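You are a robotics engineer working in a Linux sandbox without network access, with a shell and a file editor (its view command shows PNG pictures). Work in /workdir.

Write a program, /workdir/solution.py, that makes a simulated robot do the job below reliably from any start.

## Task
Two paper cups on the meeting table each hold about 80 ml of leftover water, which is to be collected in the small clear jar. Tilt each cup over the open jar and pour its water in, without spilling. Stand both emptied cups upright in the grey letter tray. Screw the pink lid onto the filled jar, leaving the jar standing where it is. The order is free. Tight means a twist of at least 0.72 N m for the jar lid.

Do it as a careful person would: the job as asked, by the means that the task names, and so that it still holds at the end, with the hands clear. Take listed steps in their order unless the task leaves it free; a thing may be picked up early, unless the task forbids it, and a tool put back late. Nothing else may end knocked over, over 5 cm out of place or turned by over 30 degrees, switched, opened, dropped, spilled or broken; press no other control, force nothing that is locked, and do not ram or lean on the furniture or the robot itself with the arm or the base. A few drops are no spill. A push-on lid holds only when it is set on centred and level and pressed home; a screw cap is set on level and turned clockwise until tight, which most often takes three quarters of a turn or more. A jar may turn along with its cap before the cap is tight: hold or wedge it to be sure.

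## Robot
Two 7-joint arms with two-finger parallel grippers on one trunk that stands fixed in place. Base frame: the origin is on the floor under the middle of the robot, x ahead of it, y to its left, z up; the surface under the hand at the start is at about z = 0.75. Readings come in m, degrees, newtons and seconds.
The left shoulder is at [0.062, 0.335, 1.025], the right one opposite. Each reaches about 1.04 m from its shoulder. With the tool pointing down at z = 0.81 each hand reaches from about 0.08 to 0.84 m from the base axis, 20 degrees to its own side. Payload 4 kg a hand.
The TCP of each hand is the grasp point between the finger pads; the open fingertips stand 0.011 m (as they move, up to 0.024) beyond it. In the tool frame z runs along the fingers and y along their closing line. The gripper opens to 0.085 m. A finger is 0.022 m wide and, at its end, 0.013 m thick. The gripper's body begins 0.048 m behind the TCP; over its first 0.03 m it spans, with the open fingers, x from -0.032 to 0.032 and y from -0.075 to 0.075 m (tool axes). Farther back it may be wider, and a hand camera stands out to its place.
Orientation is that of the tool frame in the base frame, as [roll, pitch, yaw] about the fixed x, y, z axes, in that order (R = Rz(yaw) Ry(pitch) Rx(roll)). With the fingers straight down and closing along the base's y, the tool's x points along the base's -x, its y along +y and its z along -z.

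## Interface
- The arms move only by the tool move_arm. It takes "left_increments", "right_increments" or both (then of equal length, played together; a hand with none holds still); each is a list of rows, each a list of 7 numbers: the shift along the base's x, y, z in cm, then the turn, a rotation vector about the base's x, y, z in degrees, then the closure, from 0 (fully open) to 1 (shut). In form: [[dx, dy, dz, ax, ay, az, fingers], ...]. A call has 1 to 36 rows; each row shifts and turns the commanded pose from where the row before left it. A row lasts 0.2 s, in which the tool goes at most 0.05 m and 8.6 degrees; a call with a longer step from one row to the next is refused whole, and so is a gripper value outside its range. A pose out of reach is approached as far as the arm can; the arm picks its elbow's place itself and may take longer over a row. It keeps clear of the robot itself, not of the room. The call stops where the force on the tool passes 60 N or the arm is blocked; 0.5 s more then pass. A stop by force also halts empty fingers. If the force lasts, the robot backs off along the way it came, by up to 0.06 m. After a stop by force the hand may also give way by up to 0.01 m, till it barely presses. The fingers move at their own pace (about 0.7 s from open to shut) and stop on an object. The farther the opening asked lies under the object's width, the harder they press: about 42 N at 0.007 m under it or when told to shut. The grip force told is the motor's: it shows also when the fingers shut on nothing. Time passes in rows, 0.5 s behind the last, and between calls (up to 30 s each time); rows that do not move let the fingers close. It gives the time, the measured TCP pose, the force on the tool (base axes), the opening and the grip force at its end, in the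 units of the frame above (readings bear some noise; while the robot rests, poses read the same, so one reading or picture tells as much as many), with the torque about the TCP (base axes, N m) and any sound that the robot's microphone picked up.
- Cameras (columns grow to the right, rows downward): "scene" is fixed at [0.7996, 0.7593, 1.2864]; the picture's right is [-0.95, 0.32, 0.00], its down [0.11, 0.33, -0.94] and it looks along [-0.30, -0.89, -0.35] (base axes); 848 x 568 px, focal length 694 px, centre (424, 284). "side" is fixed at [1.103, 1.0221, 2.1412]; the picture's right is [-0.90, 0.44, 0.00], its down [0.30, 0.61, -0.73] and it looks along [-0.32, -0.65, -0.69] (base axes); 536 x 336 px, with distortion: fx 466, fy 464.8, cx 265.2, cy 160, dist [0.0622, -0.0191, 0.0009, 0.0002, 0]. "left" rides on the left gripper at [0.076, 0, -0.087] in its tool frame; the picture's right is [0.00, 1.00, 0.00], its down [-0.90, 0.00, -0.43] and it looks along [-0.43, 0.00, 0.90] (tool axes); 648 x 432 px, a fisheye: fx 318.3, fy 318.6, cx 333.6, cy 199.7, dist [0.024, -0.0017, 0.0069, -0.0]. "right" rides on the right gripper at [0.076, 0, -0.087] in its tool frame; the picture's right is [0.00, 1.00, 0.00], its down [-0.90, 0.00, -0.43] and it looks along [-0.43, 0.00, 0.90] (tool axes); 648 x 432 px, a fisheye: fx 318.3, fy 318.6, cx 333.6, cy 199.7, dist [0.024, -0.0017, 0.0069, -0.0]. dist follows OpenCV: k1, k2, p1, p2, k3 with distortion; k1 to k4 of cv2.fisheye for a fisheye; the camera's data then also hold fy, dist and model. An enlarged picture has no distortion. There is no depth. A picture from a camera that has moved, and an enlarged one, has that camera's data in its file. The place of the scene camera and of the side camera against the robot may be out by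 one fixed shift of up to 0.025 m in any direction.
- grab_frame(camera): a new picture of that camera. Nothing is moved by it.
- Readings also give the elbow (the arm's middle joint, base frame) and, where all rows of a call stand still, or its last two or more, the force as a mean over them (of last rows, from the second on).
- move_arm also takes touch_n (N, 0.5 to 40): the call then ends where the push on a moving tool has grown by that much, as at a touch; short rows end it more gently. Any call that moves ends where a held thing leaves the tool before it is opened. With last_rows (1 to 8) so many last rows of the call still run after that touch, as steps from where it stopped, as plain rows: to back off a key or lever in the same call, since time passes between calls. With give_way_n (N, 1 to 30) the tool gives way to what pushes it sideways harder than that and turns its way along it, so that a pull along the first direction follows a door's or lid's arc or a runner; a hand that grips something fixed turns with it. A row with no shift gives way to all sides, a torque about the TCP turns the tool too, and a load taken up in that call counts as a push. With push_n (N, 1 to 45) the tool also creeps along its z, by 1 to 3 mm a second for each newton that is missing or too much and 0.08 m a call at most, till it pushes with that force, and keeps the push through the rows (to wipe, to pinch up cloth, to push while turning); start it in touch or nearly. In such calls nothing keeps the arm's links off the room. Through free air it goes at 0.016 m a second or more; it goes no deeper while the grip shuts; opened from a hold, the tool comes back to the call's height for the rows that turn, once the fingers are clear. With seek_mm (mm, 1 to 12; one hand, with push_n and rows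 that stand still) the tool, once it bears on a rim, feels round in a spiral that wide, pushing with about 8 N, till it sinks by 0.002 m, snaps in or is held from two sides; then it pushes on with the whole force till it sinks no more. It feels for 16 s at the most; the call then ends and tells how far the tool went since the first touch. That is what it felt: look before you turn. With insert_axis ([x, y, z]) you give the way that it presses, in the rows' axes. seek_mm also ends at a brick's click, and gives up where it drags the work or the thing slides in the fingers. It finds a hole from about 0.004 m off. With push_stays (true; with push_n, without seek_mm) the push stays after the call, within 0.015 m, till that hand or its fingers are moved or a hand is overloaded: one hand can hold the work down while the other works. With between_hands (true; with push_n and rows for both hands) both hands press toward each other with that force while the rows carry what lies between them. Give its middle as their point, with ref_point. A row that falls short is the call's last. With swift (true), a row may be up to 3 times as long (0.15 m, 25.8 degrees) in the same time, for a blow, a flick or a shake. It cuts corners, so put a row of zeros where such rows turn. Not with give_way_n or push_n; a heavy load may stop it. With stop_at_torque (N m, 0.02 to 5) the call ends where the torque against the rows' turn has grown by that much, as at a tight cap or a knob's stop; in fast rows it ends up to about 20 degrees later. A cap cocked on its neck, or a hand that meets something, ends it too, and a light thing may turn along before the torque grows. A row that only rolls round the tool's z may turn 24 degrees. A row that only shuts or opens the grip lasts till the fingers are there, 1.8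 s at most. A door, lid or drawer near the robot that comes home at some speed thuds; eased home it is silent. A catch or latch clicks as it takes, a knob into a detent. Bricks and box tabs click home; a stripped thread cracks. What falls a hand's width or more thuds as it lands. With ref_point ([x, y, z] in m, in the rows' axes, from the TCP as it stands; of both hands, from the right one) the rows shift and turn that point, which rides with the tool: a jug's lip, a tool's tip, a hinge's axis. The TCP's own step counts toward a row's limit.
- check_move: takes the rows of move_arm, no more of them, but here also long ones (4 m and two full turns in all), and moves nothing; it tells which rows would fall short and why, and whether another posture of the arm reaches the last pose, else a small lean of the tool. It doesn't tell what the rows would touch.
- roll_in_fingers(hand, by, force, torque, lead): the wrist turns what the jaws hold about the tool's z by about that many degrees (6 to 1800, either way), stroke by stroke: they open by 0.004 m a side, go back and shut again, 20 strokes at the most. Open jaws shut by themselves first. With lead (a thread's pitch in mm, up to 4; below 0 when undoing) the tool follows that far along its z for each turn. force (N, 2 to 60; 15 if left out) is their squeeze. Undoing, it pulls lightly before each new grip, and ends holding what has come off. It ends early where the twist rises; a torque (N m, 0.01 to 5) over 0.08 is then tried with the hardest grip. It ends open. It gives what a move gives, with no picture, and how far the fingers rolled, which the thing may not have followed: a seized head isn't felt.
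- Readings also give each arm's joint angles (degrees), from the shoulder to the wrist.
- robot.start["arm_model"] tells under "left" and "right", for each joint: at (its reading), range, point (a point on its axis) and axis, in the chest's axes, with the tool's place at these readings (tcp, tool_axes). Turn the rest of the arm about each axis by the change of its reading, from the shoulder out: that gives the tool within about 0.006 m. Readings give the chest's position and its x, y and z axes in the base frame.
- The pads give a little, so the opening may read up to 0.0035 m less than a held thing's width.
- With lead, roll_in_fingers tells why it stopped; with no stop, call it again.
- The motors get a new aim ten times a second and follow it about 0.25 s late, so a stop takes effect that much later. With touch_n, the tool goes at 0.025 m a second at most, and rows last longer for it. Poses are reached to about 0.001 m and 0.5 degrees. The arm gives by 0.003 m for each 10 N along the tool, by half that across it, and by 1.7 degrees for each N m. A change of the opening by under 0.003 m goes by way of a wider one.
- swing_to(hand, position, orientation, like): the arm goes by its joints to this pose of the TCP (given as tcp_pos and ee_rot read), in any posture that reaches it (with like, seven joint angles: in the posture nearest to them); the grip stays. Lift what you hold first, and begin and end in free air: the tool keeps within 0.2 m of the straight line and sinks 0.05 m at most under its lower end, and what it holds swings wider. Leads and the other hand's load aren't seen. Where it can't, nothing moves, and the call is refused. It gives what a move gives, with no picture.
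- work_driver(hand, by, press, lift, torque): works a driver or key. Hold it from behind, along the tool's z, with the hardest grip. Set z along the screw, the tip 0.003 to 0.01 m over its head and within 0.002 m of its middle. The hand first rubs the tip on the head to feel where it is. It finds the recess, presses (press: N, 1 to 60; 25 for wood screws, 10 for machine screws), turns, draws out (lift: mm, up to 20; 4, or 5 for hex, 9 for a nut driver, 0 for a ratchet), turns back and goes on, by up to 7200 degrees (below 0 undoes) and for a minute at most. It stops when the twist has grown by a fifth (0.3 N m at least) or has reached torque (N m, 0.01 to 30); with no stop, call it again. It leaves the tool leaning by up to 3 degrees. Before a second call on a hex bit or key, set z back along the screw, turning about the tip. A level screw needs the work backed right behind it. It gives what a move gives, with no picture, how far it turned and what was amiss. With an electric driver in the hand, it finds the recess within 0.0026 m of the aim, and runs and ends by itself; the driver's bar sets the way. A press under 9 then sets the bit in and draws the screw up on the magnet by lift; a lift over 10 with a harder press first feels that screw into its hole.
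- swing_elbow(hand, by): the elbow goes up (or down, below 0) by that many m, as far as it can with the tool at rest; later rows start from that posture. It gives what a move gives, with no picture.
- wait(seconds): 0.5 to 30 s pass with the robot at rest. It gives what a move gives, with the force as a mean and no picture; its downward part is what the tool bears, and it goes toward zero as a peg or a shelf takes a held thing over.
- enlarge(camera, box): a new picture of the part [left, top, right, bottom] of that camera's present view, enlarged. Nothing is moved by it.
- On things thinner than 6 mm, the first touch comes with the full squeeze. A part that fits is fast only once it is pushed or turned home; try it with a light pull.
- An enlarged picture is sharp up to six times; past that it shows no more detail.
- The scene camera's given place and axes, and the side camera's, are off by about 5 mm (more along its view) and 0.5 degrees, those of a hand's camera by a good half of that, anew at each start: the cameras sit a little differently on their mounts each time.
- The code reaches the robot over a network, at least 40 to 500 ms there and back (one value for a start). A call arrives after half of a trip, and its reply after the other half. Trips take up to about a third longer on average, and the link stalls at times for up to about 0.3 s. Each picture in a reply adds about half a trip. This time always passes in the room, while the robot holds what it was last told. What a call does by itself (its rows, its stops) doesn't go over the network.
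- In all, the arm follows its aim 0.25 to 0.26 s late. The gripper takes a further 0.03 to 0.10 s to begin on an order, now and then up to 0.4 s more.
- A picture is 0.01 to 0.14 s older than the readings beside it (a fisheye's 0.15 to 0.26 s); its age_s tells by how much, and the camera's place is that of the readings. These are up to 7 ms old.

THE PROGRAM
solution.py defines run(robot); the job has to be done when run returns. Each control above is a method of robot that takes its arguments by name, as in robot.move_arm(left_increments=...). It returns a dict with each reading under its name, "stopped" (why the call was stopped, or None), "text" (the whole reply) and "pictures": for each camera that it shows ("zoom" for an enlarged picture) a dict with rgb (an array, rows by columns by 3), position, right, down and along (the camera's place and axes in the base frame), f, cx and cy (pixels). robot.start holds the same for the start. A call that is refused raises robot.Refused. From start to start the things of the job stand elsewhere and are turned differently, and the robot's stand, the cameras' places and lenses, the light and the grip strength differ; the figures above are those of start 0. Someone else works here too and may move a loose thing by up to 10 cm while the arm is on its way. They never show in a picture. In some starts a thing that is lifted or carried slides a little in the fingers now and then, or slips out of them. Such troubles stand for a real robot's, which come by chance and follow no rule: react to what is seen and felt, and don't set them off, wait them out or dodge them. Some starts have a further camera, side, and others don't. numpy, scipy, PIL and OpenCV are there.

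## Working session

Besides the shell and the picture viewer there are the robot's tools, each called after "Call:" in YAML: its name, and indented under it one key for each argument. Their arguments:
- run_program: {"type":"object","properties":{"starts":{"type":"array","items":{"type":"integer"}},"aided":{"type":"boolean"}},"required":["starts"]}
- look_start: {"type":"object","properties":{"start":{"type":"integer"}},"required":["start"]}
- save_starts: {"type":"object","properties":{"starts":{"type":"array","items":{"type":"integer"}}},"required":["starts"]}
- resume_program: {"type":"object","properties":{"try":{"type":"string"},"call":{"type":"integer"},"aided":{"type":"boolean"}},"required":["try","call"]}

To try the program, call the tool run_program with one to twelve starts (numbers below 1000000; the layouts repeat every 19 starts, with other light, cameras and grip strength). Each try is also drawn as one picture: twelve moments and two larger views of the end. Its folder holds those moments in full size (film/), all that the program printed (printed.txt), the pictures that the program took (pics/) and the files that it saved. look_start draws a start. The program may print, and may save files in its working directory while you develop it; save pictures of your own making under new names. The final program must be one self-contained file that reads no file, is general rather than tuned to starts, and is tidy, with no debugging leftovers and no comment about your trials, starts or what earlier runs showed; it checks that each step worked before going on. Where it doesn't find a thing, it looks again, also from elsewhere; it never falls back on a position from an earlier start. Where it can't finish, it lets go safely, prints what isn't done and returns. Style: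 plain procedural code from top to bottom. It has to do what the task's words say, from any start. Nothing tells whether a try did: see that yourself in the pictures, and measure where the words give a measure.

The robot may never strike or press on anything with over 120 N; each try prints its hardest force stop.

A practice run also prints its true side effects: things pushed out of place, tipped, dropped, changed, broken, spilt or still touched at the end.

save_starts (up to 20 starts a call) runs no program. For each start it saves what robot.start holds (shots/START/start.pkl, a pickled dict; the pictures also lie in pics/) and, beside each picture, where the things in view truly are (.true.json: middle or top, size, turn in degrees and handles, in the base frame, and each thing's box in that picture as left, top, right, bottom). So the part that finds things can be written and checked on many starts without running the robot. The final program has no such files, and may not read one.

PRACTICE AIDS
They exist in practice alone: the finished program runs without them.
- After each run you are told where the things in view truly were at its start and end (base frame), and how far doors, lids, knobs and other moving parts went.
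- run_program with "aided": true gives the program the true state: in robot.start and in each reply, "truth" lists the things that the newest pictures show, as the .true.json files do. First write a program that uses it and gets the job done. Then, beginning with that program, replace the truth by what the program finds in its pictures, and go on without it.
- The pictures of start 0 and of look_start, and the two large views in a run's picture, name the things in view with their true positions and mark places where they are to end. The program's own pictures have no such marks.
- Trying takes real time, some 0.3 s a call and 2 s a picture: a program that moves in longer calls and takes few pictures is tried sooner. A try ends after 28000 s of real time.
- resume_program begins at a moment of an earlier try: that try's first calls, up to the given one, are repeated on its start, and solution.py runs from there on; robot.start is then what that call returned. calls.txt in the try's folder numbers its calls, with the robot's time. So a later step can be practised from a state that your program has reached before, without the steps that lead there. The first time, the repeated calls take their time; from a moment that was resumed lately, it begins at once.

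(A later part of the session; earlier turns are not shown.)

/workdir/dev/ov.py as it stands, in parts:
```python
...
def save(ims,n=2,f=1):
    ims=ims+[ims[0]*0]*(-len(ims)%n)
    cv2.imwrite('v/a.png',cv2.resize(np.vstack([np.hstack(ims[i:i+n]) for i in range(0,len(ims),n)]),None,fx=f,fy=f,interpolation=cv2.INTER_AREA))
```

Call:
run_program:
  starts: [264,265,266,267,268,269,270,271,272,273,274,275]

```text
start 264: the program ran to its end; ended at 489 s after 260 calls; force stops 0; side effects: none; picture: runs/062_start264/film.png
truly, at the start (base frame, m): paper cup middle [0.35, 0.214, 0.806], turned -73.0 degrees; plastic jar middle [0.522, -0.273, 0.796], turned -8.0 degrees; letter tray top [0.976, -0.093, 0.754], turned -145.0 degrees; paper cup middle [0.468, -0.391, 0.806], turned -110.0 degrees; jar lid middle [0.42, -0.15, 0.757], turned -90.0 degrees
truly, at the end (base frame, m): paper cup middle [0.894, -0.102, 0.81], turned -129.0 degrees; plastic jar middle [0.52, -0.273, 0.796], turned -8.0 degrees; letter tray top [0.976, -0.093, 0.754], turned -145.0 degrees; paper cup middle [0.951, -0.012, 0.81], turned -112.0 degrees; jar lid middle [0.52, -0.273, 0.839], turned 149.0 degrees
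truly, parts that move: cable box lid turns from 0 (shut) to 105 (open) degrees: -0 at the start, -0 to -0 on the way, -0 at the end; white pen button slides from 0 (shut) to 5 (open) mm: -0 at the start, -0 to -0 on the way, -0 at the end
A cup is poured out: it got 0.95 N lighter.
Trouble: the cup has slid in the fingers
A cup is poured out: it got 0.79 N lighter.
The lid is tight: it took a twist of 1.18 N m after 267 degrees.
The job is done.

start 265: the program ran to its end; ended at 398 s after 197 calls; force stops 0; side effects: none; picture: runs/062_start265/film.png
truly, at the start (base frame, m): paper cup middle [0.384, 0.012, 0.806], turned 64.0 degrees; plastic jar middle [0.503, 0.018, 0.796], turned 93.0 degrees; letter tray top [0.834, 0.028, 0.754], turned 114.0 degrees; paper cup middle [0.591, -0.41, 0.806], turned -60.0 degrees; jar lid middle [0.42, -0.15, 0.757], turned -90.0 degrees
truly, at the end (base frame, m): paper cup middle [0.902, 0.071, 0.81], turned -11.0 degrees; plastic jar middle [0.503, 0.018, 0.796], turned 93.0 degrees; letter tray top [0.834, 0.028, 0.754], turned 114.0 degrees; paper cup middle [0.796, -0.023, 0.81], turned -37.0 degrees
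truly, parts that move: cable box lid turns from 0 (shut) to 105 (open) degrees: -0 at the start, -0 to -0 on the way, -0 at the end
A cup is poured out: it got 0.85 N lighter.
A cup is poured out: it got 0.98 N lighter.
The lid is tight: it took a twist of 1.13 N m after 267 degrees.
The job is done.

start 266: the program ran to its end; ended at 439 s after 199 calls; force stops 0; side effects: none; picture: runs/062_start266/film.png
truly, at the start (base frame, m): paper cup middle [0.311, 0.008, 0.806], turned 15.0 degrees; plastic jar middle [0.496, 0.013, 0.796], turned 171.0 degrees; letter tray top [0.865, -0.218, 0.754], turned 168.0 degrees; paper cup middle [0.407, -0.276, 0.806], turned -12.0 degrees; jar lid middle [0.32, -0.15, 0.757], turned -90.0 degrees
truly, at the end (base frame, m): paper cup middle [0.938, -0.132, 0.81], turned 105.0 degrees; plastic jar middle [0.496, 0.015, 0.796], turned 169.0 degrees; letter tray top [0.865, -0.218, 0.754], turned 168.0 degrees; paper cup middle [0.853, -0.231, 0.81], turned 44.0 degrees
truly, parts that move: cable box lid turns from 0 (shut) to 105 (open) degrees: -0 at the start, -0 to -0 on the way, -0 at the end
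A cup is poured out: it got 0.83 N lighter.
A cup is poured out: it got 1.05 N lighter.
The lid is tight: it took a twist of 1.14 N m after 267 degrees.
The job is done.

start 267: the program ran to its end; ended at 408 s after 198 calls; force stops 0; side effects: none; picture: runs/062_start267/film.png
truly, at the start (base frame, m): paper cup middle [0.669, 0.31, 0.806], turned -21.0 degrees; plastic jar middle [0.695, 0.09, 0.796], turned 178.0 degrees; letter tray top [0.983, 0.031, 0.754], turned 105.0 degrees; paper cup middle [0.631, -0.433, 0.806], turned 147.0 degrees; jar lid middle [0.57, -0.1, 0.757], turned -90.0 degrees
truly, at the end (base frame, m): paper cup middle [0.98, 0.063, 0.81], turned -19.0 degrees; plastic jar middle [0.695, 0.09, 0.796], turned 176.0 degrees; letter tray top [0.983, 0.031, 0.754], turned 105.0 degrees; paper cup middle [0.902, -0.042, 0.81], turned 164.0 degrees
truly, parts that move: cable box lid turns from 0 (shut) to 105 (open) degrees: -0 at the start, -0 to -0 on the way, -0 at the end; red pen button slides from 0 (shut) to 5 (open) mm: -0 at the start, -0 to -0 on the way, -0 at the end
A cup is poured out: it got 0.46 N lighter.
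A cup is poured out: it got 0.52 N lighter.
The lid is tight: it took a twist of 1.06 N m after 266 degrees.
The job is done.

start 268: the program ran to its end; ended at 456 s after 201 calls; force stops 0; side effects: none; picture: runs/062_start268/film.png
truly, at the start (base frame, m): paper cup middle [0.601, 0.062, 0.806], turned 145.0 degrees; plastic jar middle [0.416, -0.281, 0.796], turned -103.0 degrees; letter tray top [0.961, -0.074, 0.754], turned -35.0 degrees; paper cup middle [0.575, -0.418, 0.806], turned -75.0 degrees; jar lid middle [0.42, -0.15, 0.757], turned -90.0 degrees
truly, at the end (base frame, m): paper cup middle [0.936, -0.125, 0.81], turned -165.0 degrees; plastic jar middle [0.417, -0.281, 0.796], turned -105.0 degrees; letter tray top [0.961, -0.074, 0.754], turned -35.0 degrees; paper cup middle [0.934, 0.011, 0.81], turned -24.0 degrees; jar lid middle [0.417, -0.281, 0.839], turned 126.0 degrees
truly, parts that move: cable box lid turns from 0 (shut) to 105 (open) degrees: -0 at the start, -0 to -0 on the way, -0 at the end
A cup is poured out: it got 0.98 N lighter.
A cup is poured out: it got 0.75 N lighter.
The lid is tight: it took a twist of 1.06 N m after 268 degrees.
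The job is done.

start 269: the program ran to its end; ended at 485 s after 204 calls; force stops 0; side effects: none; picture: runs/062_start269/film.png
truly, at the start (base frame, m): paper cup middle [0.534, 0.296, 0.806], turned -99.0 degrees; plastic jar middle [0.383, -0.262, 0.796], turned -107.0 degrees; letter tray top [0.972, -0.045, 0.754], turned -103.0 degrees; paper cup middle [0.577, -0.435, 0.806], turned -71.0 degrees; jar lid middle [0.42, -0.15, 0.757], turned -90.0 degrees
truly, at the end (base frame, m): paper cup middle [0.904, 0.002, 0.81], turned -111.0 degrees; plastic jar middle [0.383, -0.259, 0.796], turned -113.0 degrees; letter tray top [0.972, -0.045, 0.754], turned -103.0 degrees; paper cup middle [0.978, -0.079, 0.81], turned -31.0 degrees; jar lid middle [0.383, -0.259, 0.839], turned 133.0 degrees
truly, parts that move: cable box lid turns from 0 (shut) to 105 (open) degrees: -0 at the start, -0 to -0 on the way, -0 at the end
A cup is poured out: it got 0.85 N lighter.
A cup is poured out: it got 0.94 N lighter.
The lid is tight: it took a twist of 1.08 N m after 271 degrees.
The job is done.

start 270: the program ran to its end; ended at 486 s after 249 calls; force stops 0; side effects: none; picture: runs/062_start270/film.png
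truly, at the start (base frame, m): paper cup middle [0.548, 0.105, 0.806], turned -105.0 degrees; plastic jar middle [0.59, -0.093, 0.796], turned -48.0 degrees; letter tray top [0.997, -0.143, 0.754], turned -10.0 degrees; paper cup middle [0.371, -0.459, 0.806], turned -164.0 degrees; jar lid middle [0.37, -0.2, 0.757], turned -90.0 degrees
truly, at the end (base frame, m): paper cup middle [0.99, -0.223, 0.81], turned -90.0 degrees; plastic jar middle [0.589, -0.09, 0.796], turned -61.0 degrees; letter tray top [0.997, -0.143, 0.754], turned -10.0 degrees; paper cup middle [1.018, -0.081, 0.81], turned -166.0 degrees
truly, parts that move: cable box lid turns from 0 (shut) to 105 (open) degrees: -0 at the start, -0 to -0 on the way, -0 at the end
A cup is poured out: it got 0.73 N lighter.
A cup is poured out: it got 0.83 N lighter.
Trouble: the left arm finds no way
The lid is tight: it took a twist of 1.17 N m after 282 degrees.
The job is done.

start 271: the program ran to its end; ended at 408 s after 199 calls; force stops 0; side effects: none; picture: runs/062_start271/film.png
truly, at the start (base frame, m): paper cup middle [0.887, 0.24, 0.806], turned -132.0 degrees; plastic jar middle [0.801, -0.172, 0.796], turned 102.0 degrees; letter tray top [1.084, -0.12, 0.754], turned -74.0 degrees; paper cup middle [0.695, -0.345, 0.806], turned -6.0 degrees
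truly, at the end (base frame, m): paper cup middle [0.954, -0.082, 0.81], turned -143.0 degrees; plastic jar middle [0.8, -0.171, 0.796], turned 100.0 degrees; letter tray top [1.082, -0.116, 0.754], turned -76.0 degrees; paper cup middle [1.037, -0.177, 0.81], turned 45.0 degrees
truly, parts that move: cable box lid turns from 0 (shut) to 105 (open) degrees: -0 at the start, -0 to -0 on the way, -0 at the end; white pen button slides from 0 (shut) to 5 (open) mm: -0 at the start, -0 to -0 on the way, -0 at the end
A cup is poured out: it got 0.91 N lighter.
A cup is poured out: it got 0.73 N lighter.
The lid is tight: it took a twist of 1.28 N m after 271 degrees.
The job is done.

start 272: the program ran to its end; ended at 457 s after 200 calls; force stops 0; side effects: none; picture: runs/062_start272/film.png
truly, at the start (base frame, m): paper cup middle [0.732, 0.199, 0.806], turned -143.0 degrees; plastic jar middle [0.556, 0.047, 0.796], turned 161.0 degrees; letter tray top [1.012, -0.191, 0.754], turned -73.0 degrees; paper cup middle [0.644, -0.409, 0.806], turned -161.0 degrees
truly, at the end (base frame, m): paper cup middle [1.06, -0.206, 0.81], turned -138.0 degrees; plastic jar middle [0.557, 0.049, 0.796], turned 145.0 degrees; letter tray top [1.012, -0.191, 0.754], turned -73.0 degrees; paper cup middle [0.926, -0.206, 0.81], turned -51.0 degrees
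truly, parts that move: cable box lid turns from 0 (shut) to 105 (open) degrees: -0 at the start, -0 to -0 on the way, -0 at the end
A cup is poured out: it got 0.60 N lighter.
A cup is poured out: it got 0.84 N lighter.
The lid is tight: it took a twist of 1.21 N m after 282 degrees.
The job is done.

start 273: the program ran to its end; ended at 453 s after 222 calls; force stops 0; side effects: none; picture: runs/062_start273/film.png
truly, at the start (base frame, m): paper cup middle [0.546, 0.25, 0.806], turned 20.0 degrees; plastic jar middle [0.524, -0.166, 0.796], turned -159.0 degrees; letter tray top [0.821, 0.094, 0.754], turned -147.0 degrees; paper cup middle [0.506, -0.325, 0.806], turned 51.0 degrees; jar lid middle [0.42, -0.15, 0.757], turned -90.0 degrees
truly, at the end (base frame, m): paper cup middle [0.819, 0.189, 0.81], turned 30.0 degrees; plastic jar middle [0.523, -0.166, 0.796], turned -160.0 degrees; letter tray top [0.821, 0.094, 0.754], turned -147.0 degrees; paper cup middle [0.889, 0.048, 0.81], turned 60.0 degrees
truly, parts that move: cable box lid turns from 0 (shut) to 105 (open) degrees: -0 at the start, -0 to -0 on the way, -0 at the end; white pen button slides from 0 (shut) to 5 (open) mm: -0 at the start, -0 to -0 on the way, -0 at the end
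A cup is poured out: it got 0.94 N lighter.
A cup is poured out: it got 0.81 N lighter.
The lid is tight: it took a twist of 1.13 N m after 267 degrees.
The job is done.

start 274: the program ran to its end; ended at 669 s after 347 calls; force stops 0; side effects: none; picture: runs/062_start274/film.png
truly, at the start (base frame, m): paper cup middle [0.604, 0.142, 0.806], turned -137.0 degrees; plastic jar middle [0.466, -0.259, 0.796], turned -59.0 degrees; letter tray top [0.907, -0.326, 0.754], turned -146.0 degrees; paper cup middle [0.411, -0.474, 0.806], turned -165.0 degrees; jar lid middle [0.37, -0.2, 0.757], turned -90.0 degrees
truly, at the end (base frame, m): paper cup middle [0.871, -0.251, 0.81], turned -145.0 degrees; plastic jar middle [0.466, -0.253, 0.796], turned -72.0 degrees; letter tray top [0.907, -0.326, 0.754], turned -146.0 degrees; paper cup middle [0.977, -0.369, 0.81], turned -136.0 degrees; jar lid middle [0.466, -0.253, 0.839], turned 142.0 degrees
truly, parts that move: cable box lid turns from 0 (shut) to 105 (open) degrees: -0 at the start, -0 to -0 on the way, -0 at the end
A cup is poured out: it got 0.75 N lighter.
Trouble: the cup has slipped from the fingers
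Trouble: the cup has slipped from the fingers
Trouble: the cup has slid in the fingers
Trouble: the cup has slid in the fingers
A cup is poured out: it got 0.66 N lighter.
The lid is tight: it took a twist of 1.08 N m after 281 degrees.
The job is done.

start 275: the program ran to its end; ended at 420 s after 198 calls; force stops 0; side effects: none; picture: runs/062_start275/film.png
truly, at the start (base frame, m): paper cup middle [0.625, 0.376, 0.806], turned -168.0 degrees; plastic jar middle [0.67, 0.054, 0.796], turned -9.0 degrees; letter tray top [0.987, -0.087, 0.754], turned -78.0 degrees; paper cup middle [0.657, -0.313, 0.806], turned -122.0 degrees; jar lid middle [0.57, -0.1, 0.757], turned -90.0 degrees
truly, at the end (base frame, m): paper cup middle [1.023, -0.067, 0.81], turned 156.0 degrees; plastic jar middle [0.669, 0.052, 0.796], turned -12.0 degrees; letter tray top [0.987, -0.087, 0.754], turned -78.0 degrees; paper cup middle [0.899, -0.114, 0.81], turned -91.0 degrees
truly, parts that move: cable box lid turns from 0 (shut) to 105 (open) degrees: -0 at the start, -0 to -0 on the way, -0 at the end
A cup is poured out: it got 0.86 N lighter.
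A cup is poured out: it got 1.06 N lighter.
The lid is tight: it took a twist of 1.15 N m after 271 degrees.
The job is done.
```

```bash
cd /workdir; cmp solution.py final_v5.py && echo "solution = final_v5"; ls runs | tail -13; cat runs/062_start274/printed.txt
```

```text
solution = final_v5
061_start263
062_start264
062_start265
062_start266
062_start267
062_start268
062_start269
062_start270
062_start271
062_start272
062_start273
062_start274
062_start275
A cup is poured out: it got 0.75 N lighter.
Trouble: the cup has slipped from the fingers
Trouble: the cup has slipped from the fingers
Trouble: the cup has slid in the fingers
Trouble: the cup has slid in the fingers
A cup is poured out: it got 0.66 N lighter.
The lid is tight: it took a twist of 1.08 N m after 281 degrees.
The job is done.
```

View /workdir/runs/062_start274/film.png

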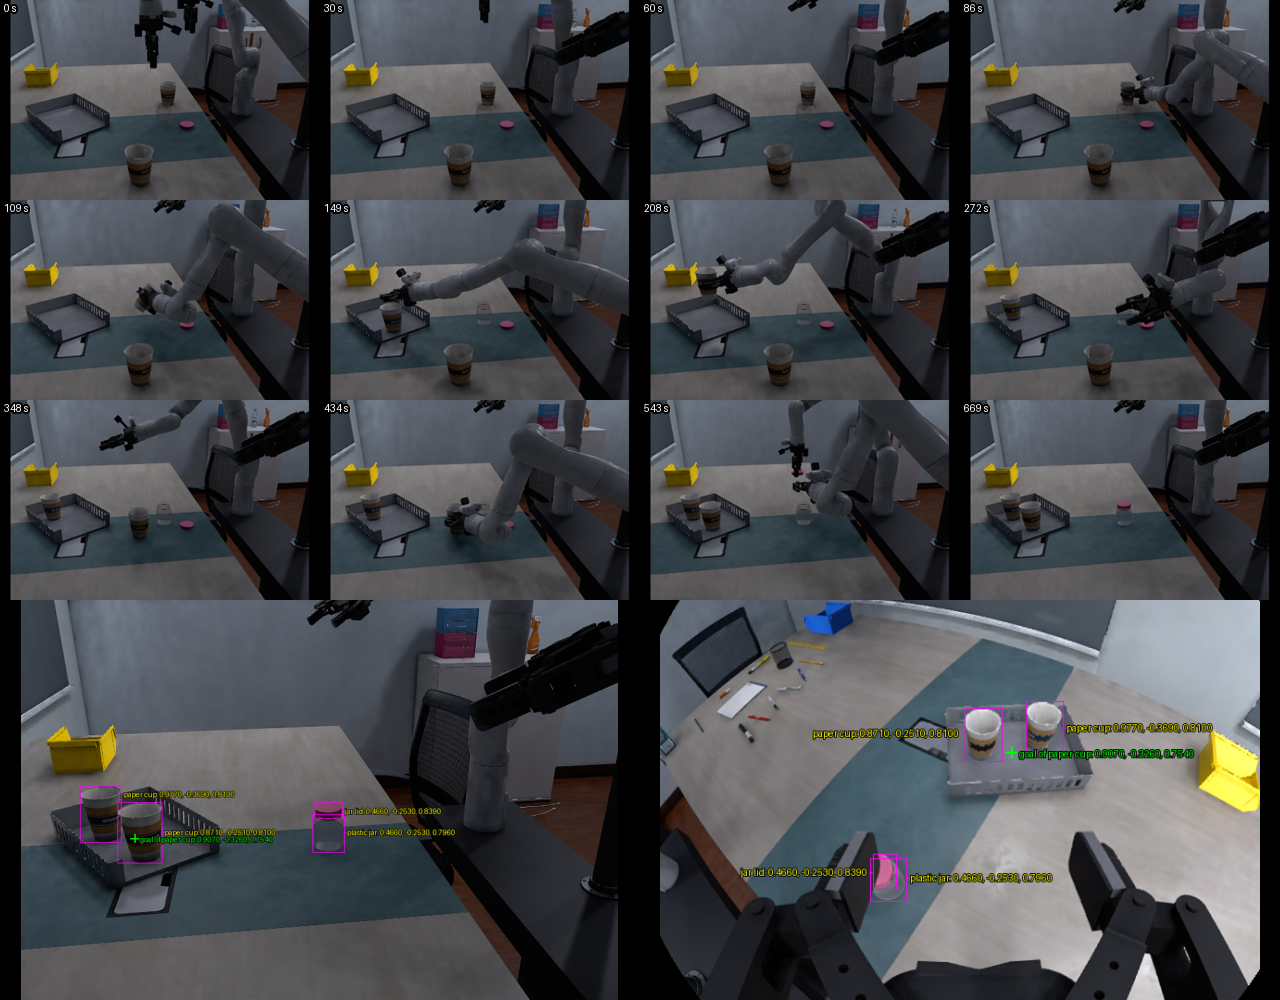

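```bash
cd /workdir; cat > /tmp/ends.py <<'E'
import glob,sys
from PIL import Image, ImageDraw
for tag in ('061','062'):
    ds=sorted(glob.glob(f'runs/{tag}_start*'))
    W,H=520,348
    S=Image.new('RGB',(W*3,H*4))
    for i,d in enumerate(ds):
        im=Image.open(sorted(glob.glob(d+'/film/*.png'))[-1]).convert('RGB').resize((W,H),Image.LANCZOS)
        ImageDraw.Draw(im).text((4,4),d[-3:],fill=(255,255,0))
        S.paste(im,(i%3*W,i//3*H))
    S.save(f'v/ends_{tag}.png')
E
python3 /tmp/ends.py; grep -h "twist" runs/06[12]_*/printed.txt | awk '{print $10}' | sort -n | sed -n '1p;$p'; grep -h lighter runs/06[12]_*/printed.txt | awk '{print $8}' | sort -n | tr '\n' ' '; grep Trouble runs/06[12]_*/printed.txt
```

```text
1.06
1.30
0.46 0.52 0.53 0.60 0.61 0.64 0.66 0.66 0.66 0.67 0.68 0.69 0.72 0.73 0.73 0.74 0.74 0.75 0.75 0.75 0.79 0.79 0.81 0.81 0.83 0.83 0.84 0.84 0.84 0.84 0.85 0.85 0.85 0.86 0.87 0.90 0.90 0.91 0.91 0.92 0.93 0.94 0.94 0.95 0.98 0.98 1.05 1.06 runs/062_start264/printed.txt:Trouble: the cup has slid in the fingers
runs/062_start270/printed.txt:Trouble: the left arm finds no way
runs/062_start274/printed.txt:Trouble: the cup has slipped from the fingers
runs/062_start274/printed.txt:Trouble: the cup has slipped from the fingers
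runs/062_start274/printed.txt:Trouble: the cup has slid in the fingers
runs/062_start274/printed.txt:Trouble: the cup has slid in the fingers
```

View /workdir/v/ends_062.png

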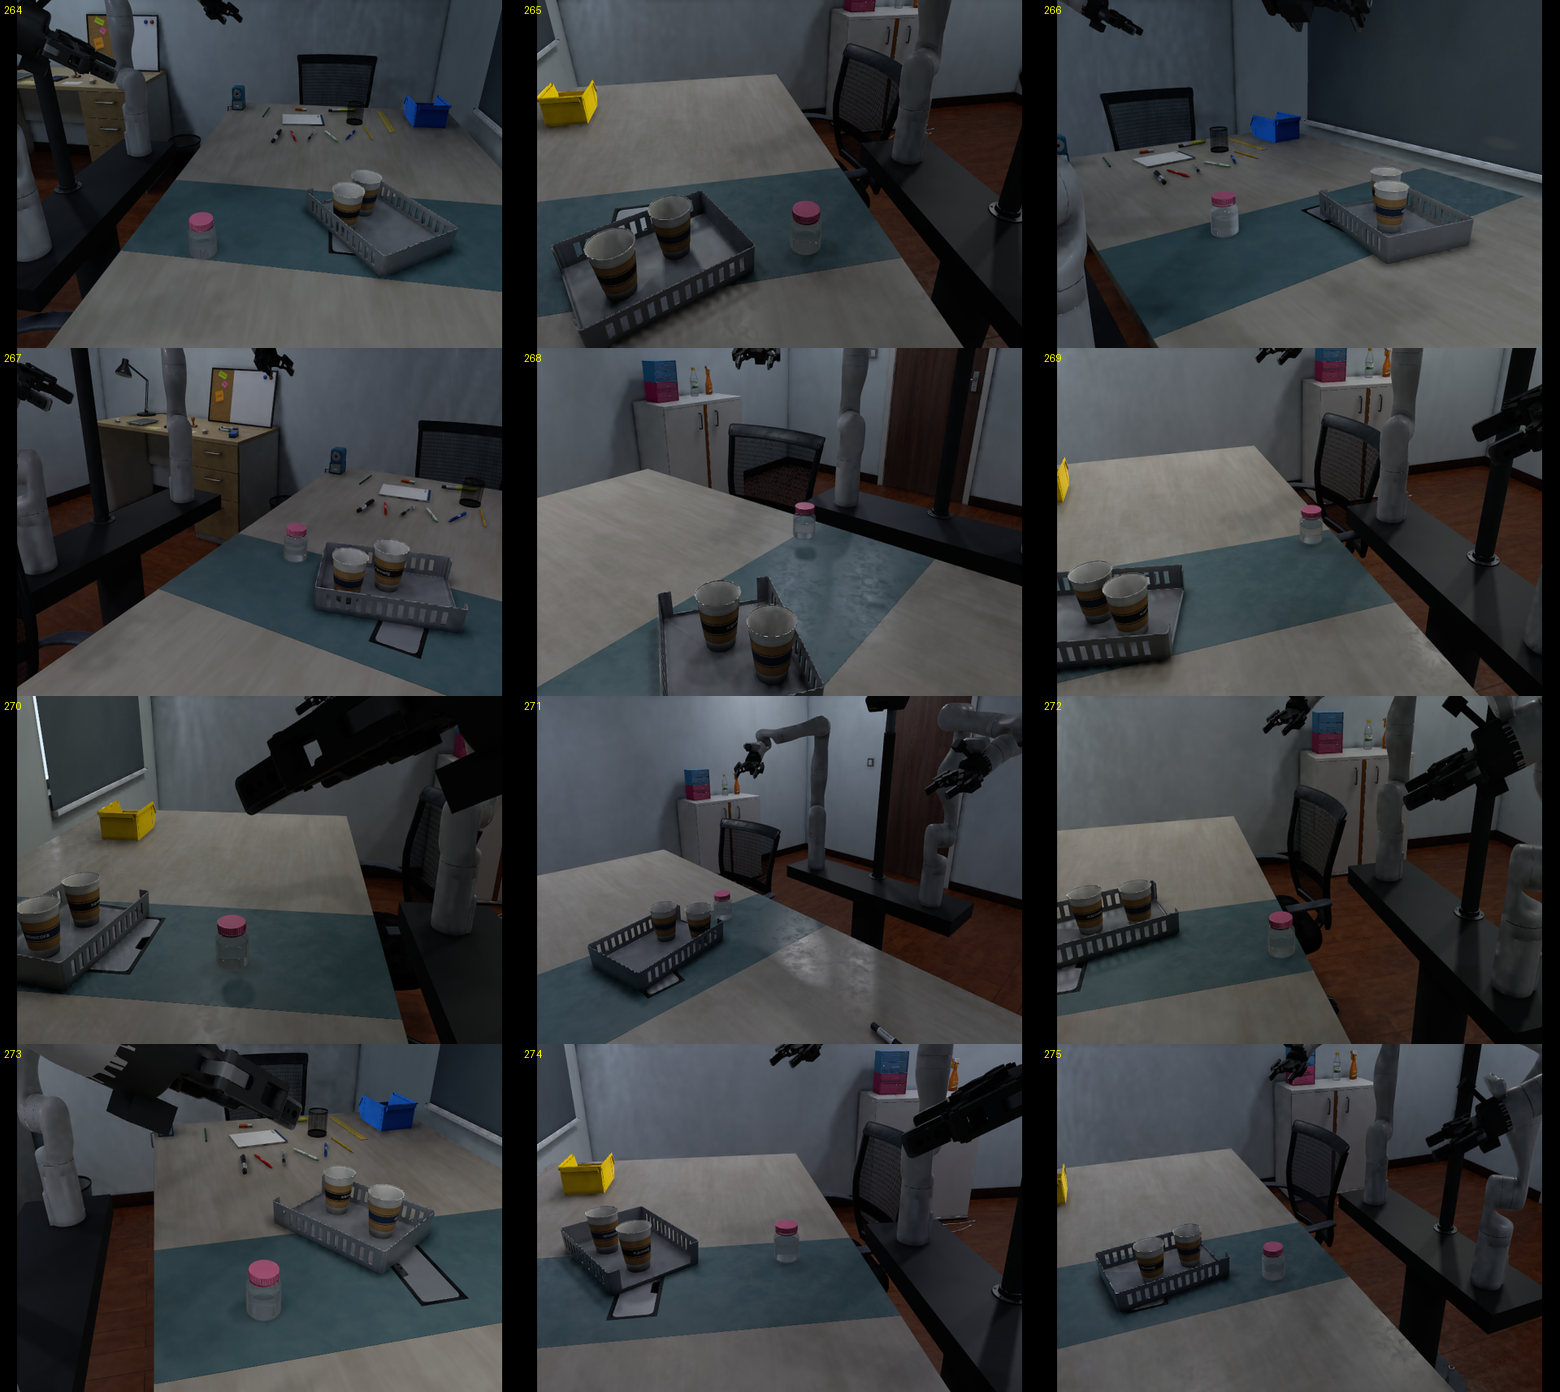

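View /workdir/v/ends_061.png

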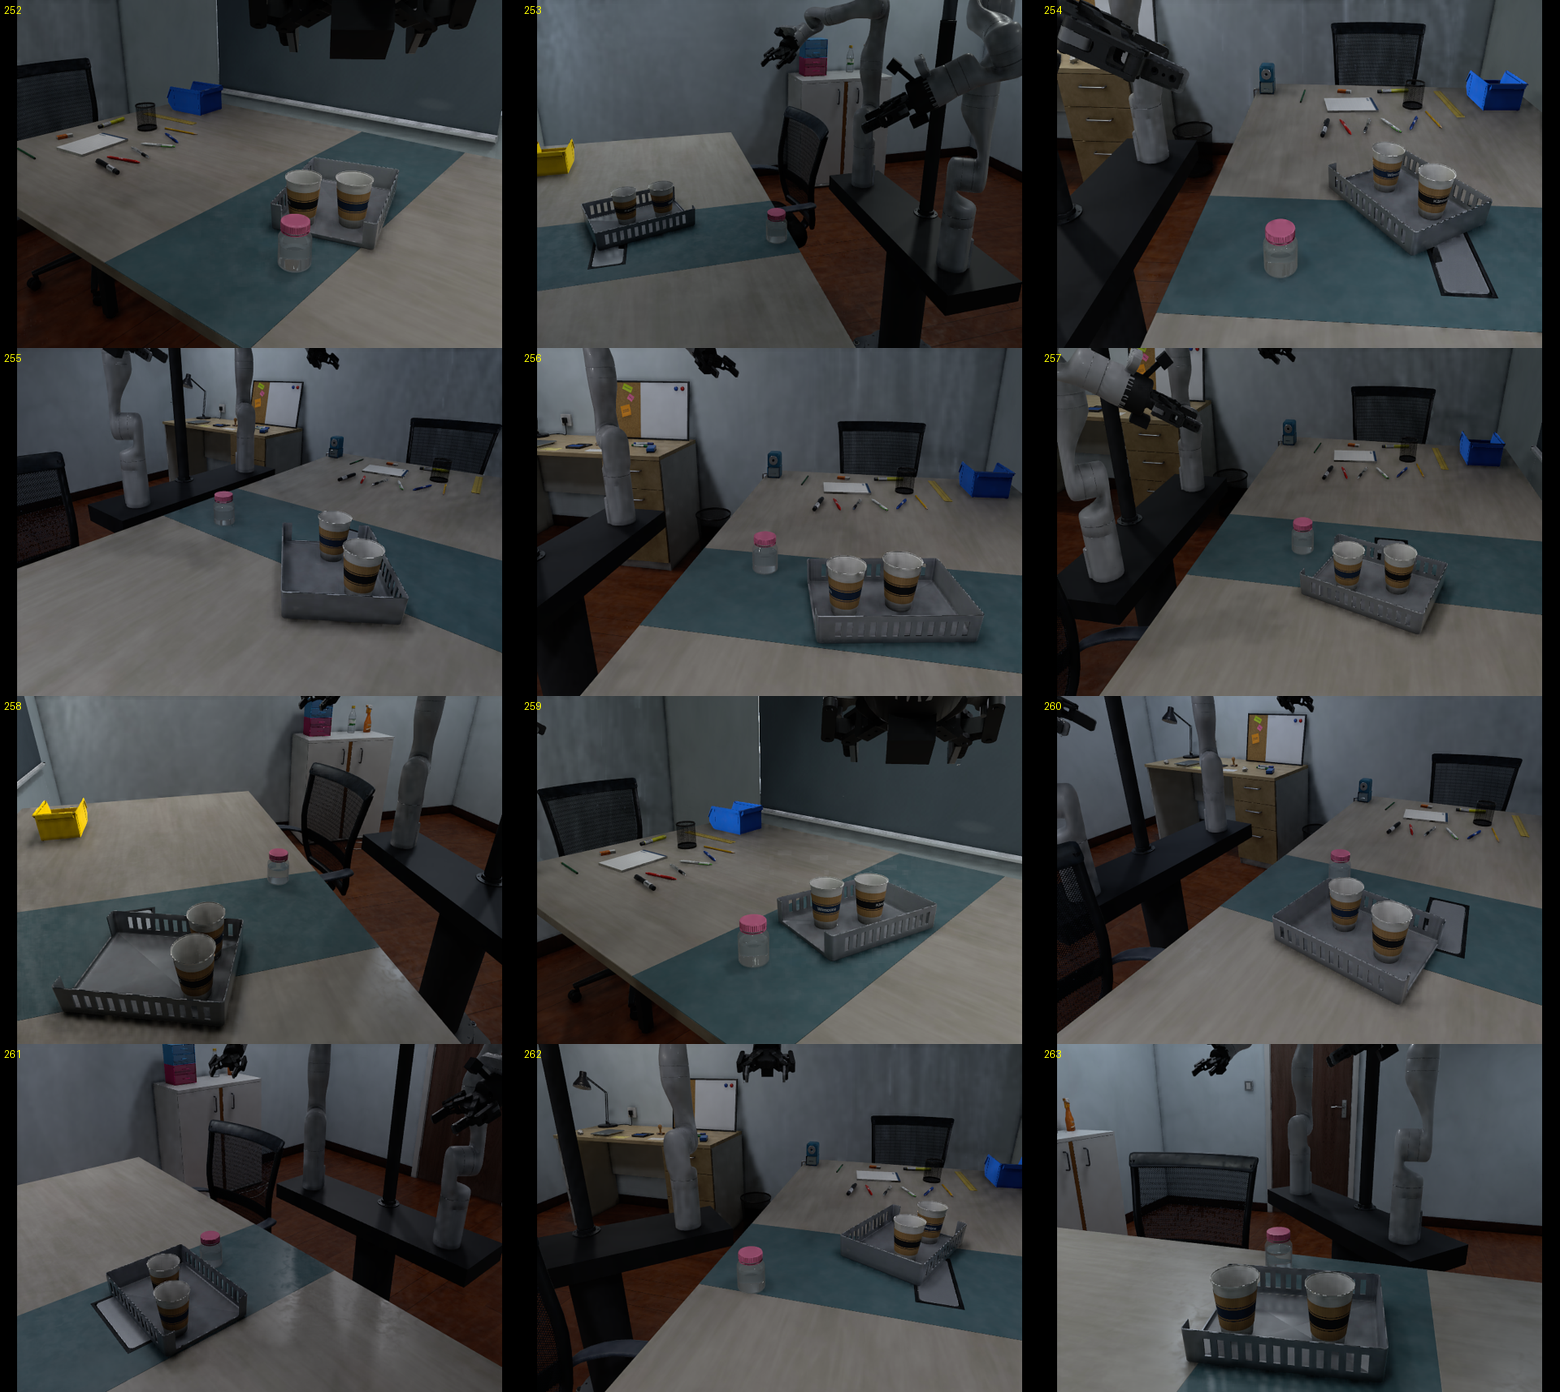

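```bash
cd /workdir; ls runs/062_start267/pics | tr '\n' ' '; echo; grep -n "wait" runs/062_start267/calls.txt; grep -nE "open\(|pickle|truth|import |TODO|debug|start ?[0-9]|trial" solution.py; grep -c "" solution.py; grep -n "print(" solution.py; cmp solution.py runs/062_start275/solution.py && echo "same as tried"
```

```text
000_left.json 000_left.png 000_right.json 000_right.png 000_scene.json 000_scene.png 000_side.json 000_side.png 001_left.json 001_left.png 002_right.json 002_right.png 012_left.json 012_left.png 018_right.json 018_right.png 020_left.json 020_left.png 022_right.json 022_right.png 025_left.json 025_left.png 027_right.json 027_right.png 035_right.json 035_right.png 038_right.json 038_right.png 039_left.json 039_left.png 042_right.json 042_right.png 047_right.json 047_right.png 048_right.json 048_right.png 053_right.json 053_right.png 055_right.json 055_right.png 056_left.json 056_left.png 060_right.json 060_right.png 061_right.json 061_right.png 064_right.json 064_right.png 072_right.json 072_right.png 073_right.json 073_right.png 079_right.json 079_right.png 080_left.json 080_left.png 082_right.json 082_right.png 085_right.json 085_right.png 091_right.json 091_right.png 093_right.json 093_right.png 094_left.json 094_left.png 103_left.json 103_left.png 104_right.json 104_right.png 106_left.json 106_left.png 111_left.json 111_left.png 112_left.json 112_left.png 119_left.json 119_left.png 121_left.json 121_left.png 122_right.json 122_right.png 126_left.json 126_left.png 127_left.json 127_left.png 129_left.json 129_left.png 136_left.json 136_left.png 137_left.json 137_left.png 143_left.json 143_left.png 144_right.json 144_right.png 147_left.json 147_left.png 149_left.json 149_left.png 155_left.json 155_left.png 157_left.json 157_left.png 158_right.json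 158_right.png 167_left.json 167_left.png 168_right.json 168_right.png 170_left.json 170_left.png 175_left.json 175_left.png 183_right.json 183_right.png 184_left.json 184_left.png 187_right.json 187_right.png 189_right.json 189_right.png 200_left.json 200_left.png 207_left.json 207_left.png 224_left.json 224_left.png 
45:45 99.4 s wait
51:51 112.5 s wait
53:53 120.4 s wait
99:99 202.6 s wait
105:105 215.9 s wait
107:107 223.8 s wait
7:from types import SimpleNamespace
9:import cv2
10:import numpy as np
11:from scipy.spatial.transform import Rotation
1565
743:        print("Trouble:", trouble)
1199:            print(f"A cup is poured out: it got {lost:.2f} N lighter.")
1448:    print(f"The lid is tight: it took a twist of {twist:.2f} N m after {turned:.0f} degrees.")
1565:    print("Not done: " + "; ".join(undone) if undone else "The job is done.")
same as tried
```

```bash
cd /workdir; cat > /tmp/c.py <<'E'
from PIL import Image, ImageDraw
import glob
d='runs/062_start267/pics/'
ns=['047_right','060_right','064_right','119_left','136_left','157_left']
S=Image.new('RGB',(648*3,432*2))
for i,n in enumerate(ns):
    im=Image.open(d+n+'.png').convert('RGB'); ImageDraw.Draw(im).text((4,4),n,fill=(255,255,0)); S.paste(im,(i%3*648,i//3*432))
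S.save('v/c267.png')
E
python3 /tmp/c.py
```

```text
(no output)
```

View /workdir/v/c267.png

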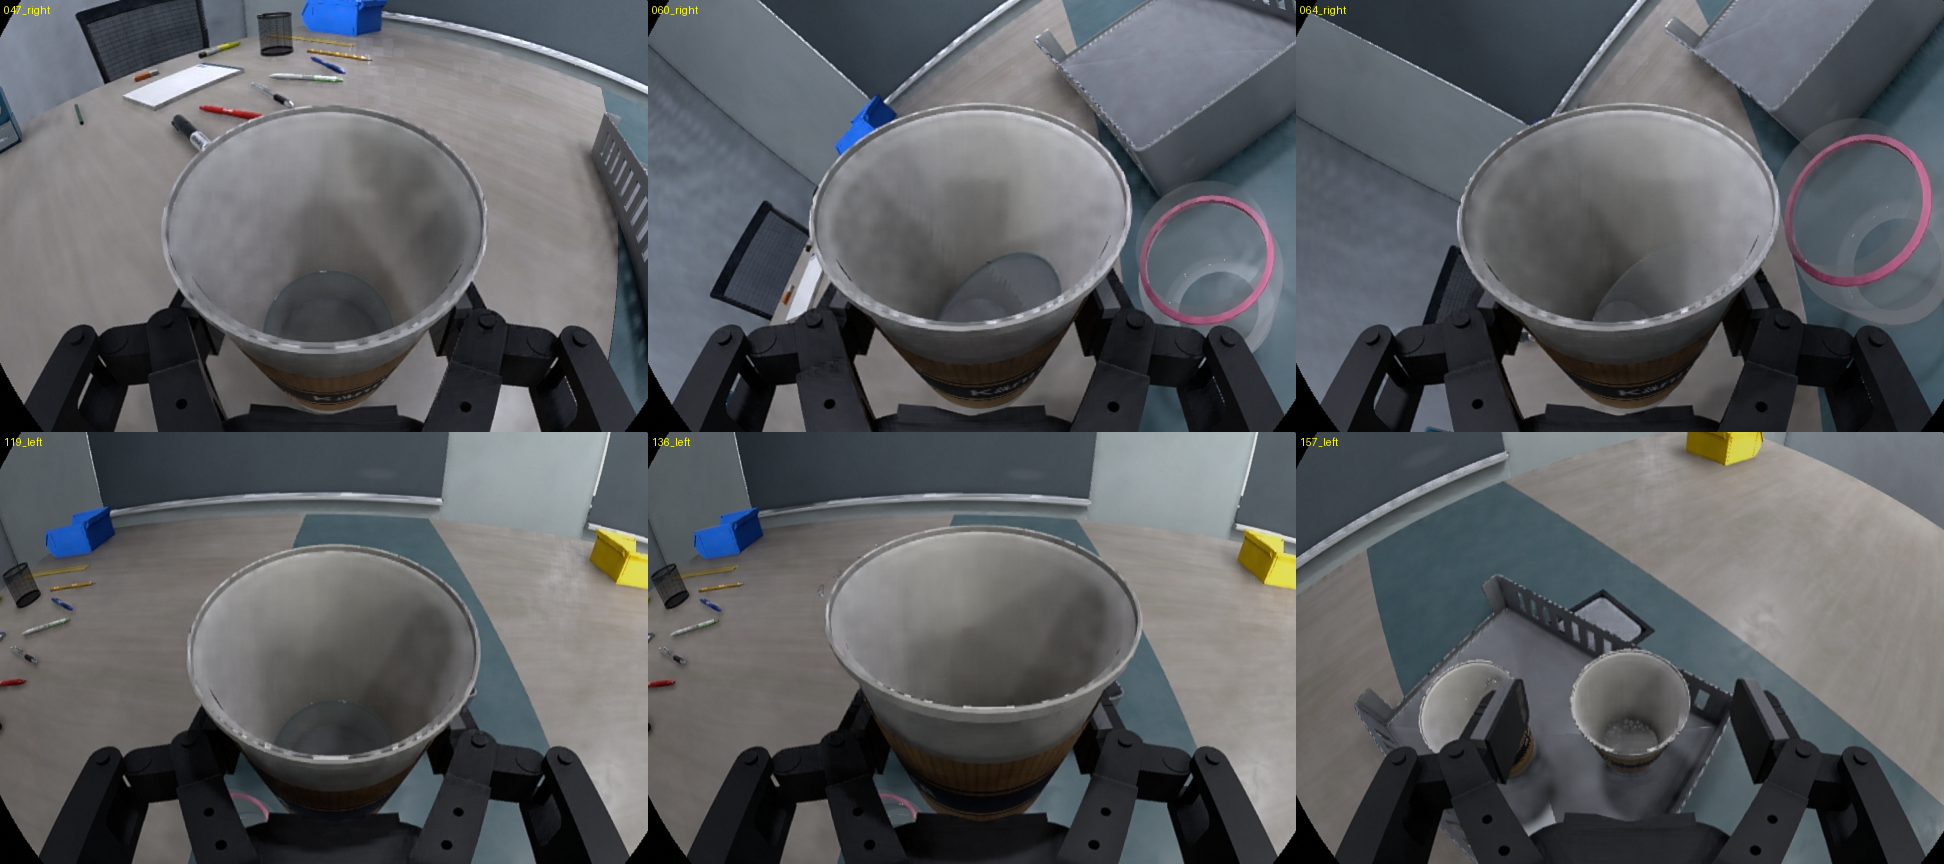

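View /workdir/runs/062_start267/film.png

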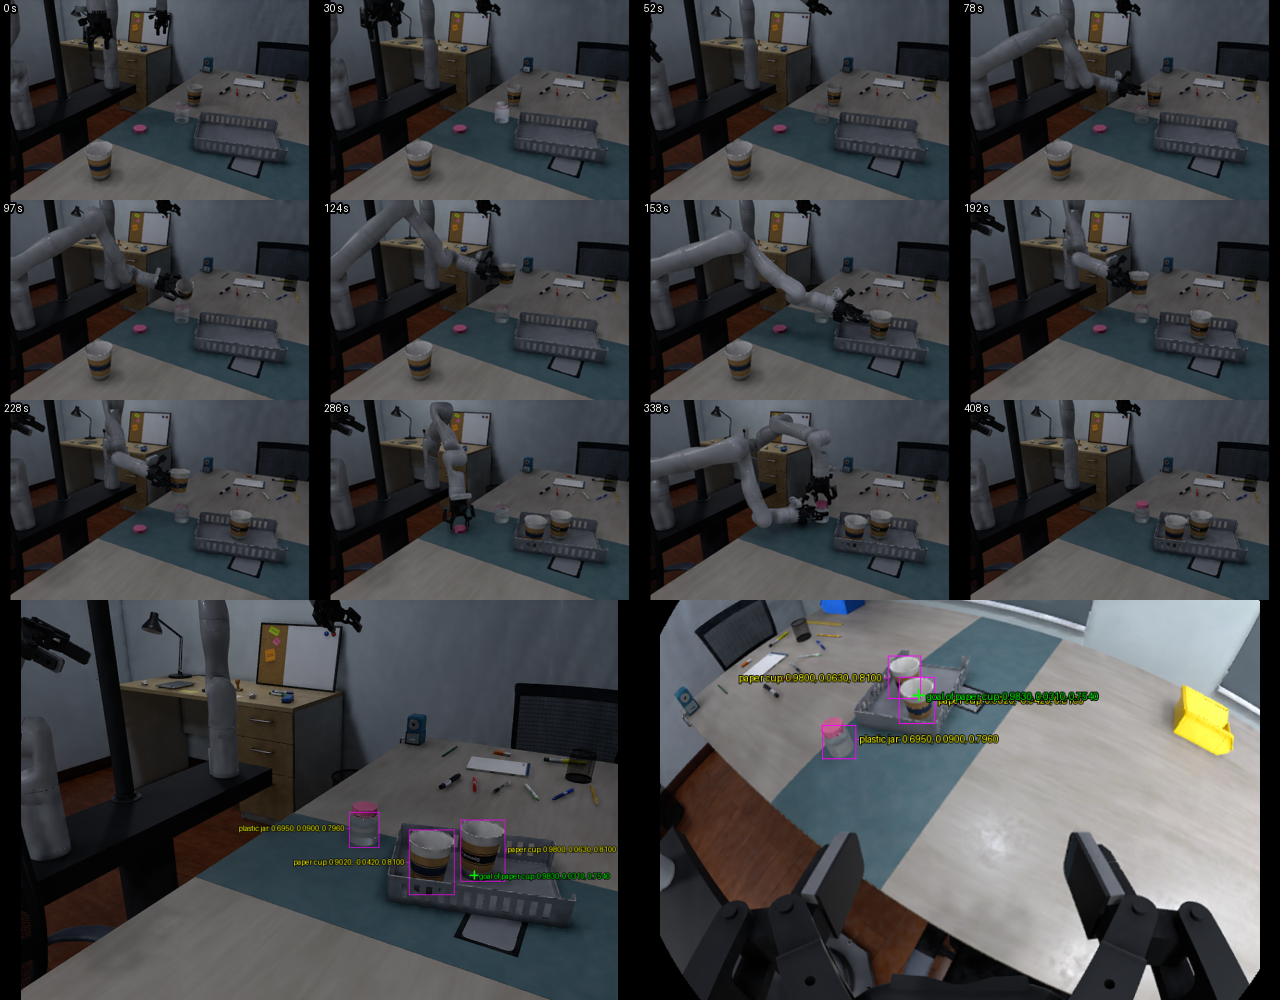

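```bash
cd /workdir; cat > /tmp/c.py <<'E'
from PIL import Image, ImageDraw
import glob
d='runs/062_start267/pics/'
ns=['093_right','157_left','183_right','187_right']
S=Image.new('RGB',(900*2,600*2))
for i,n in enumerate(ns):
    im=Image.open(d+n+'.png').convert('RGB').crop((100,100,550,400)).resize((900,600),Image.LANCZOS); ImageDraw.Draw(im).text((4,4),n,fill=(255,255,0)); S.paste(im,(i%2*900,i//2*600))
S.save('v/c267.png')
E
python3 /tmp/c.py
```

```text
(no output)
```

View /workdir/v/c267.png

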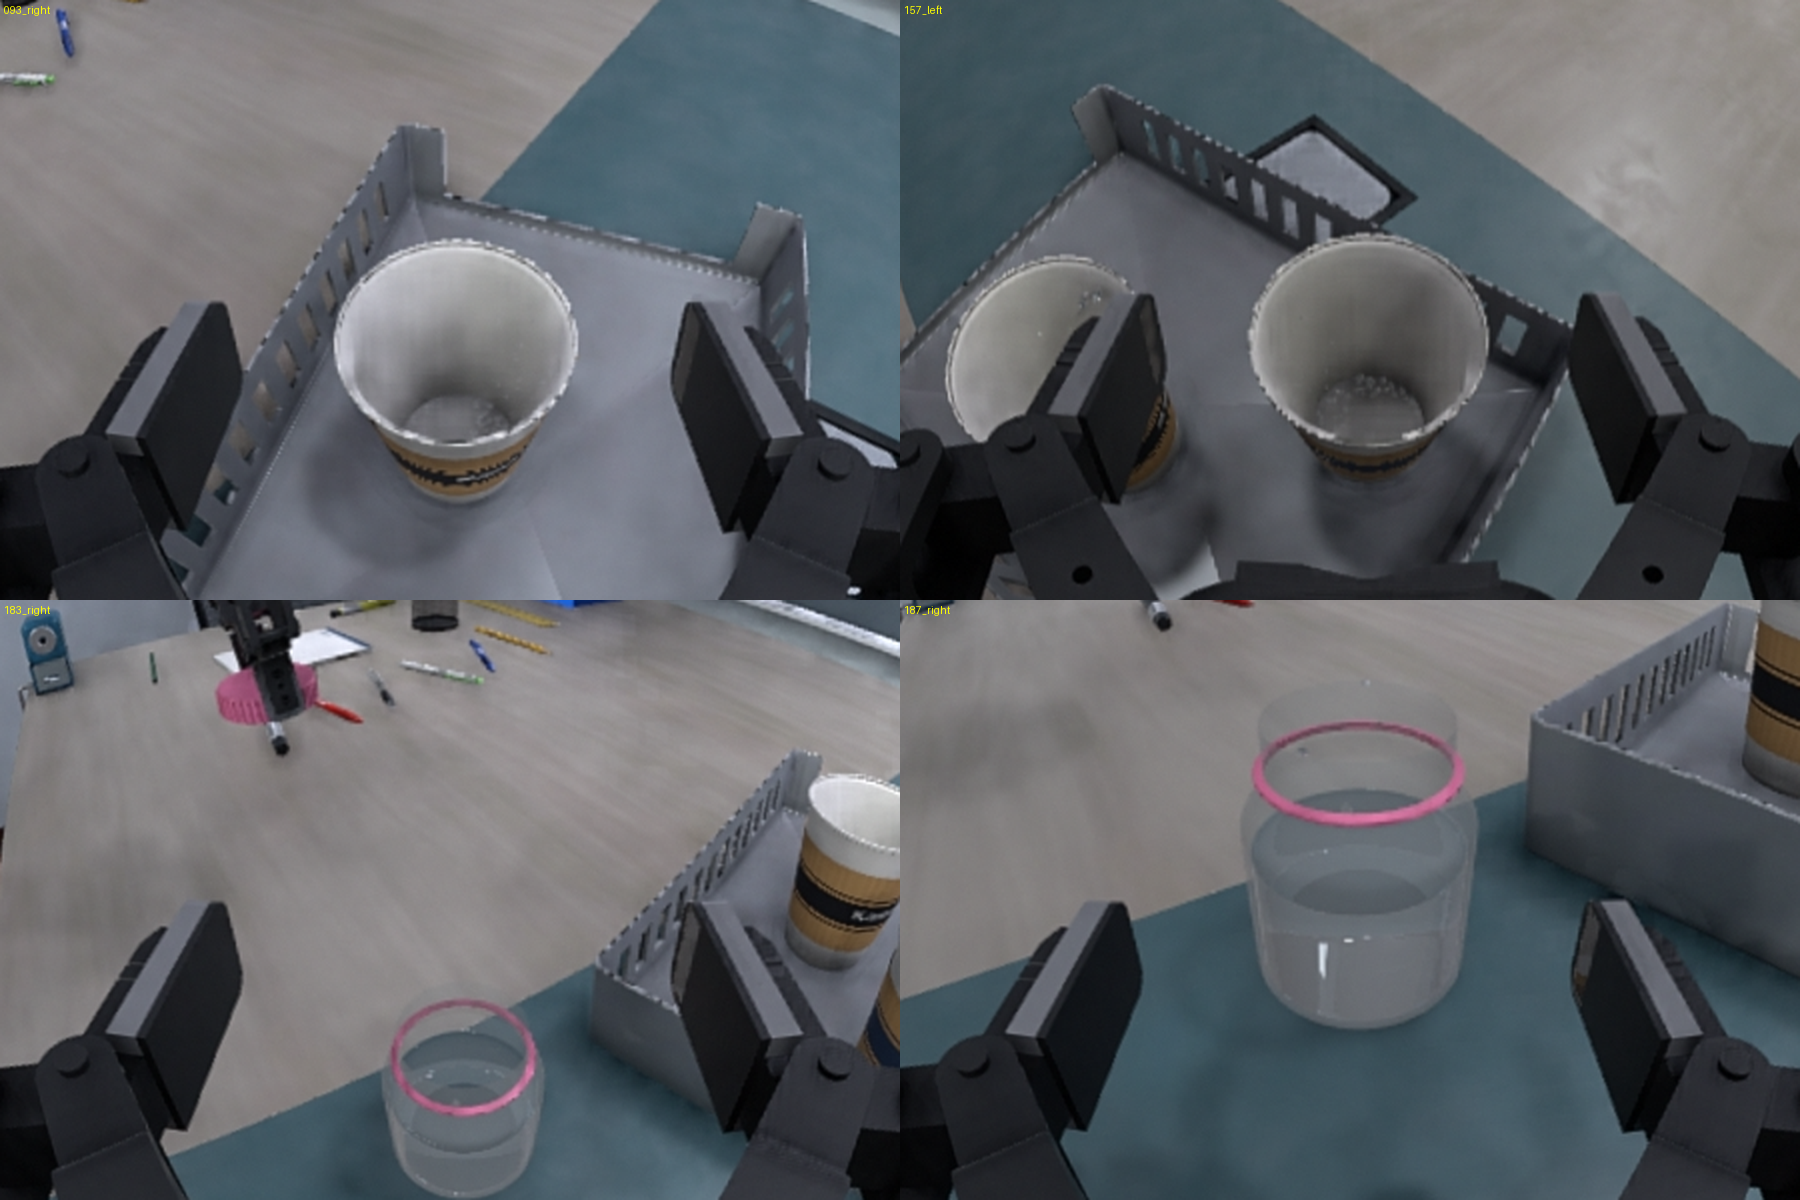

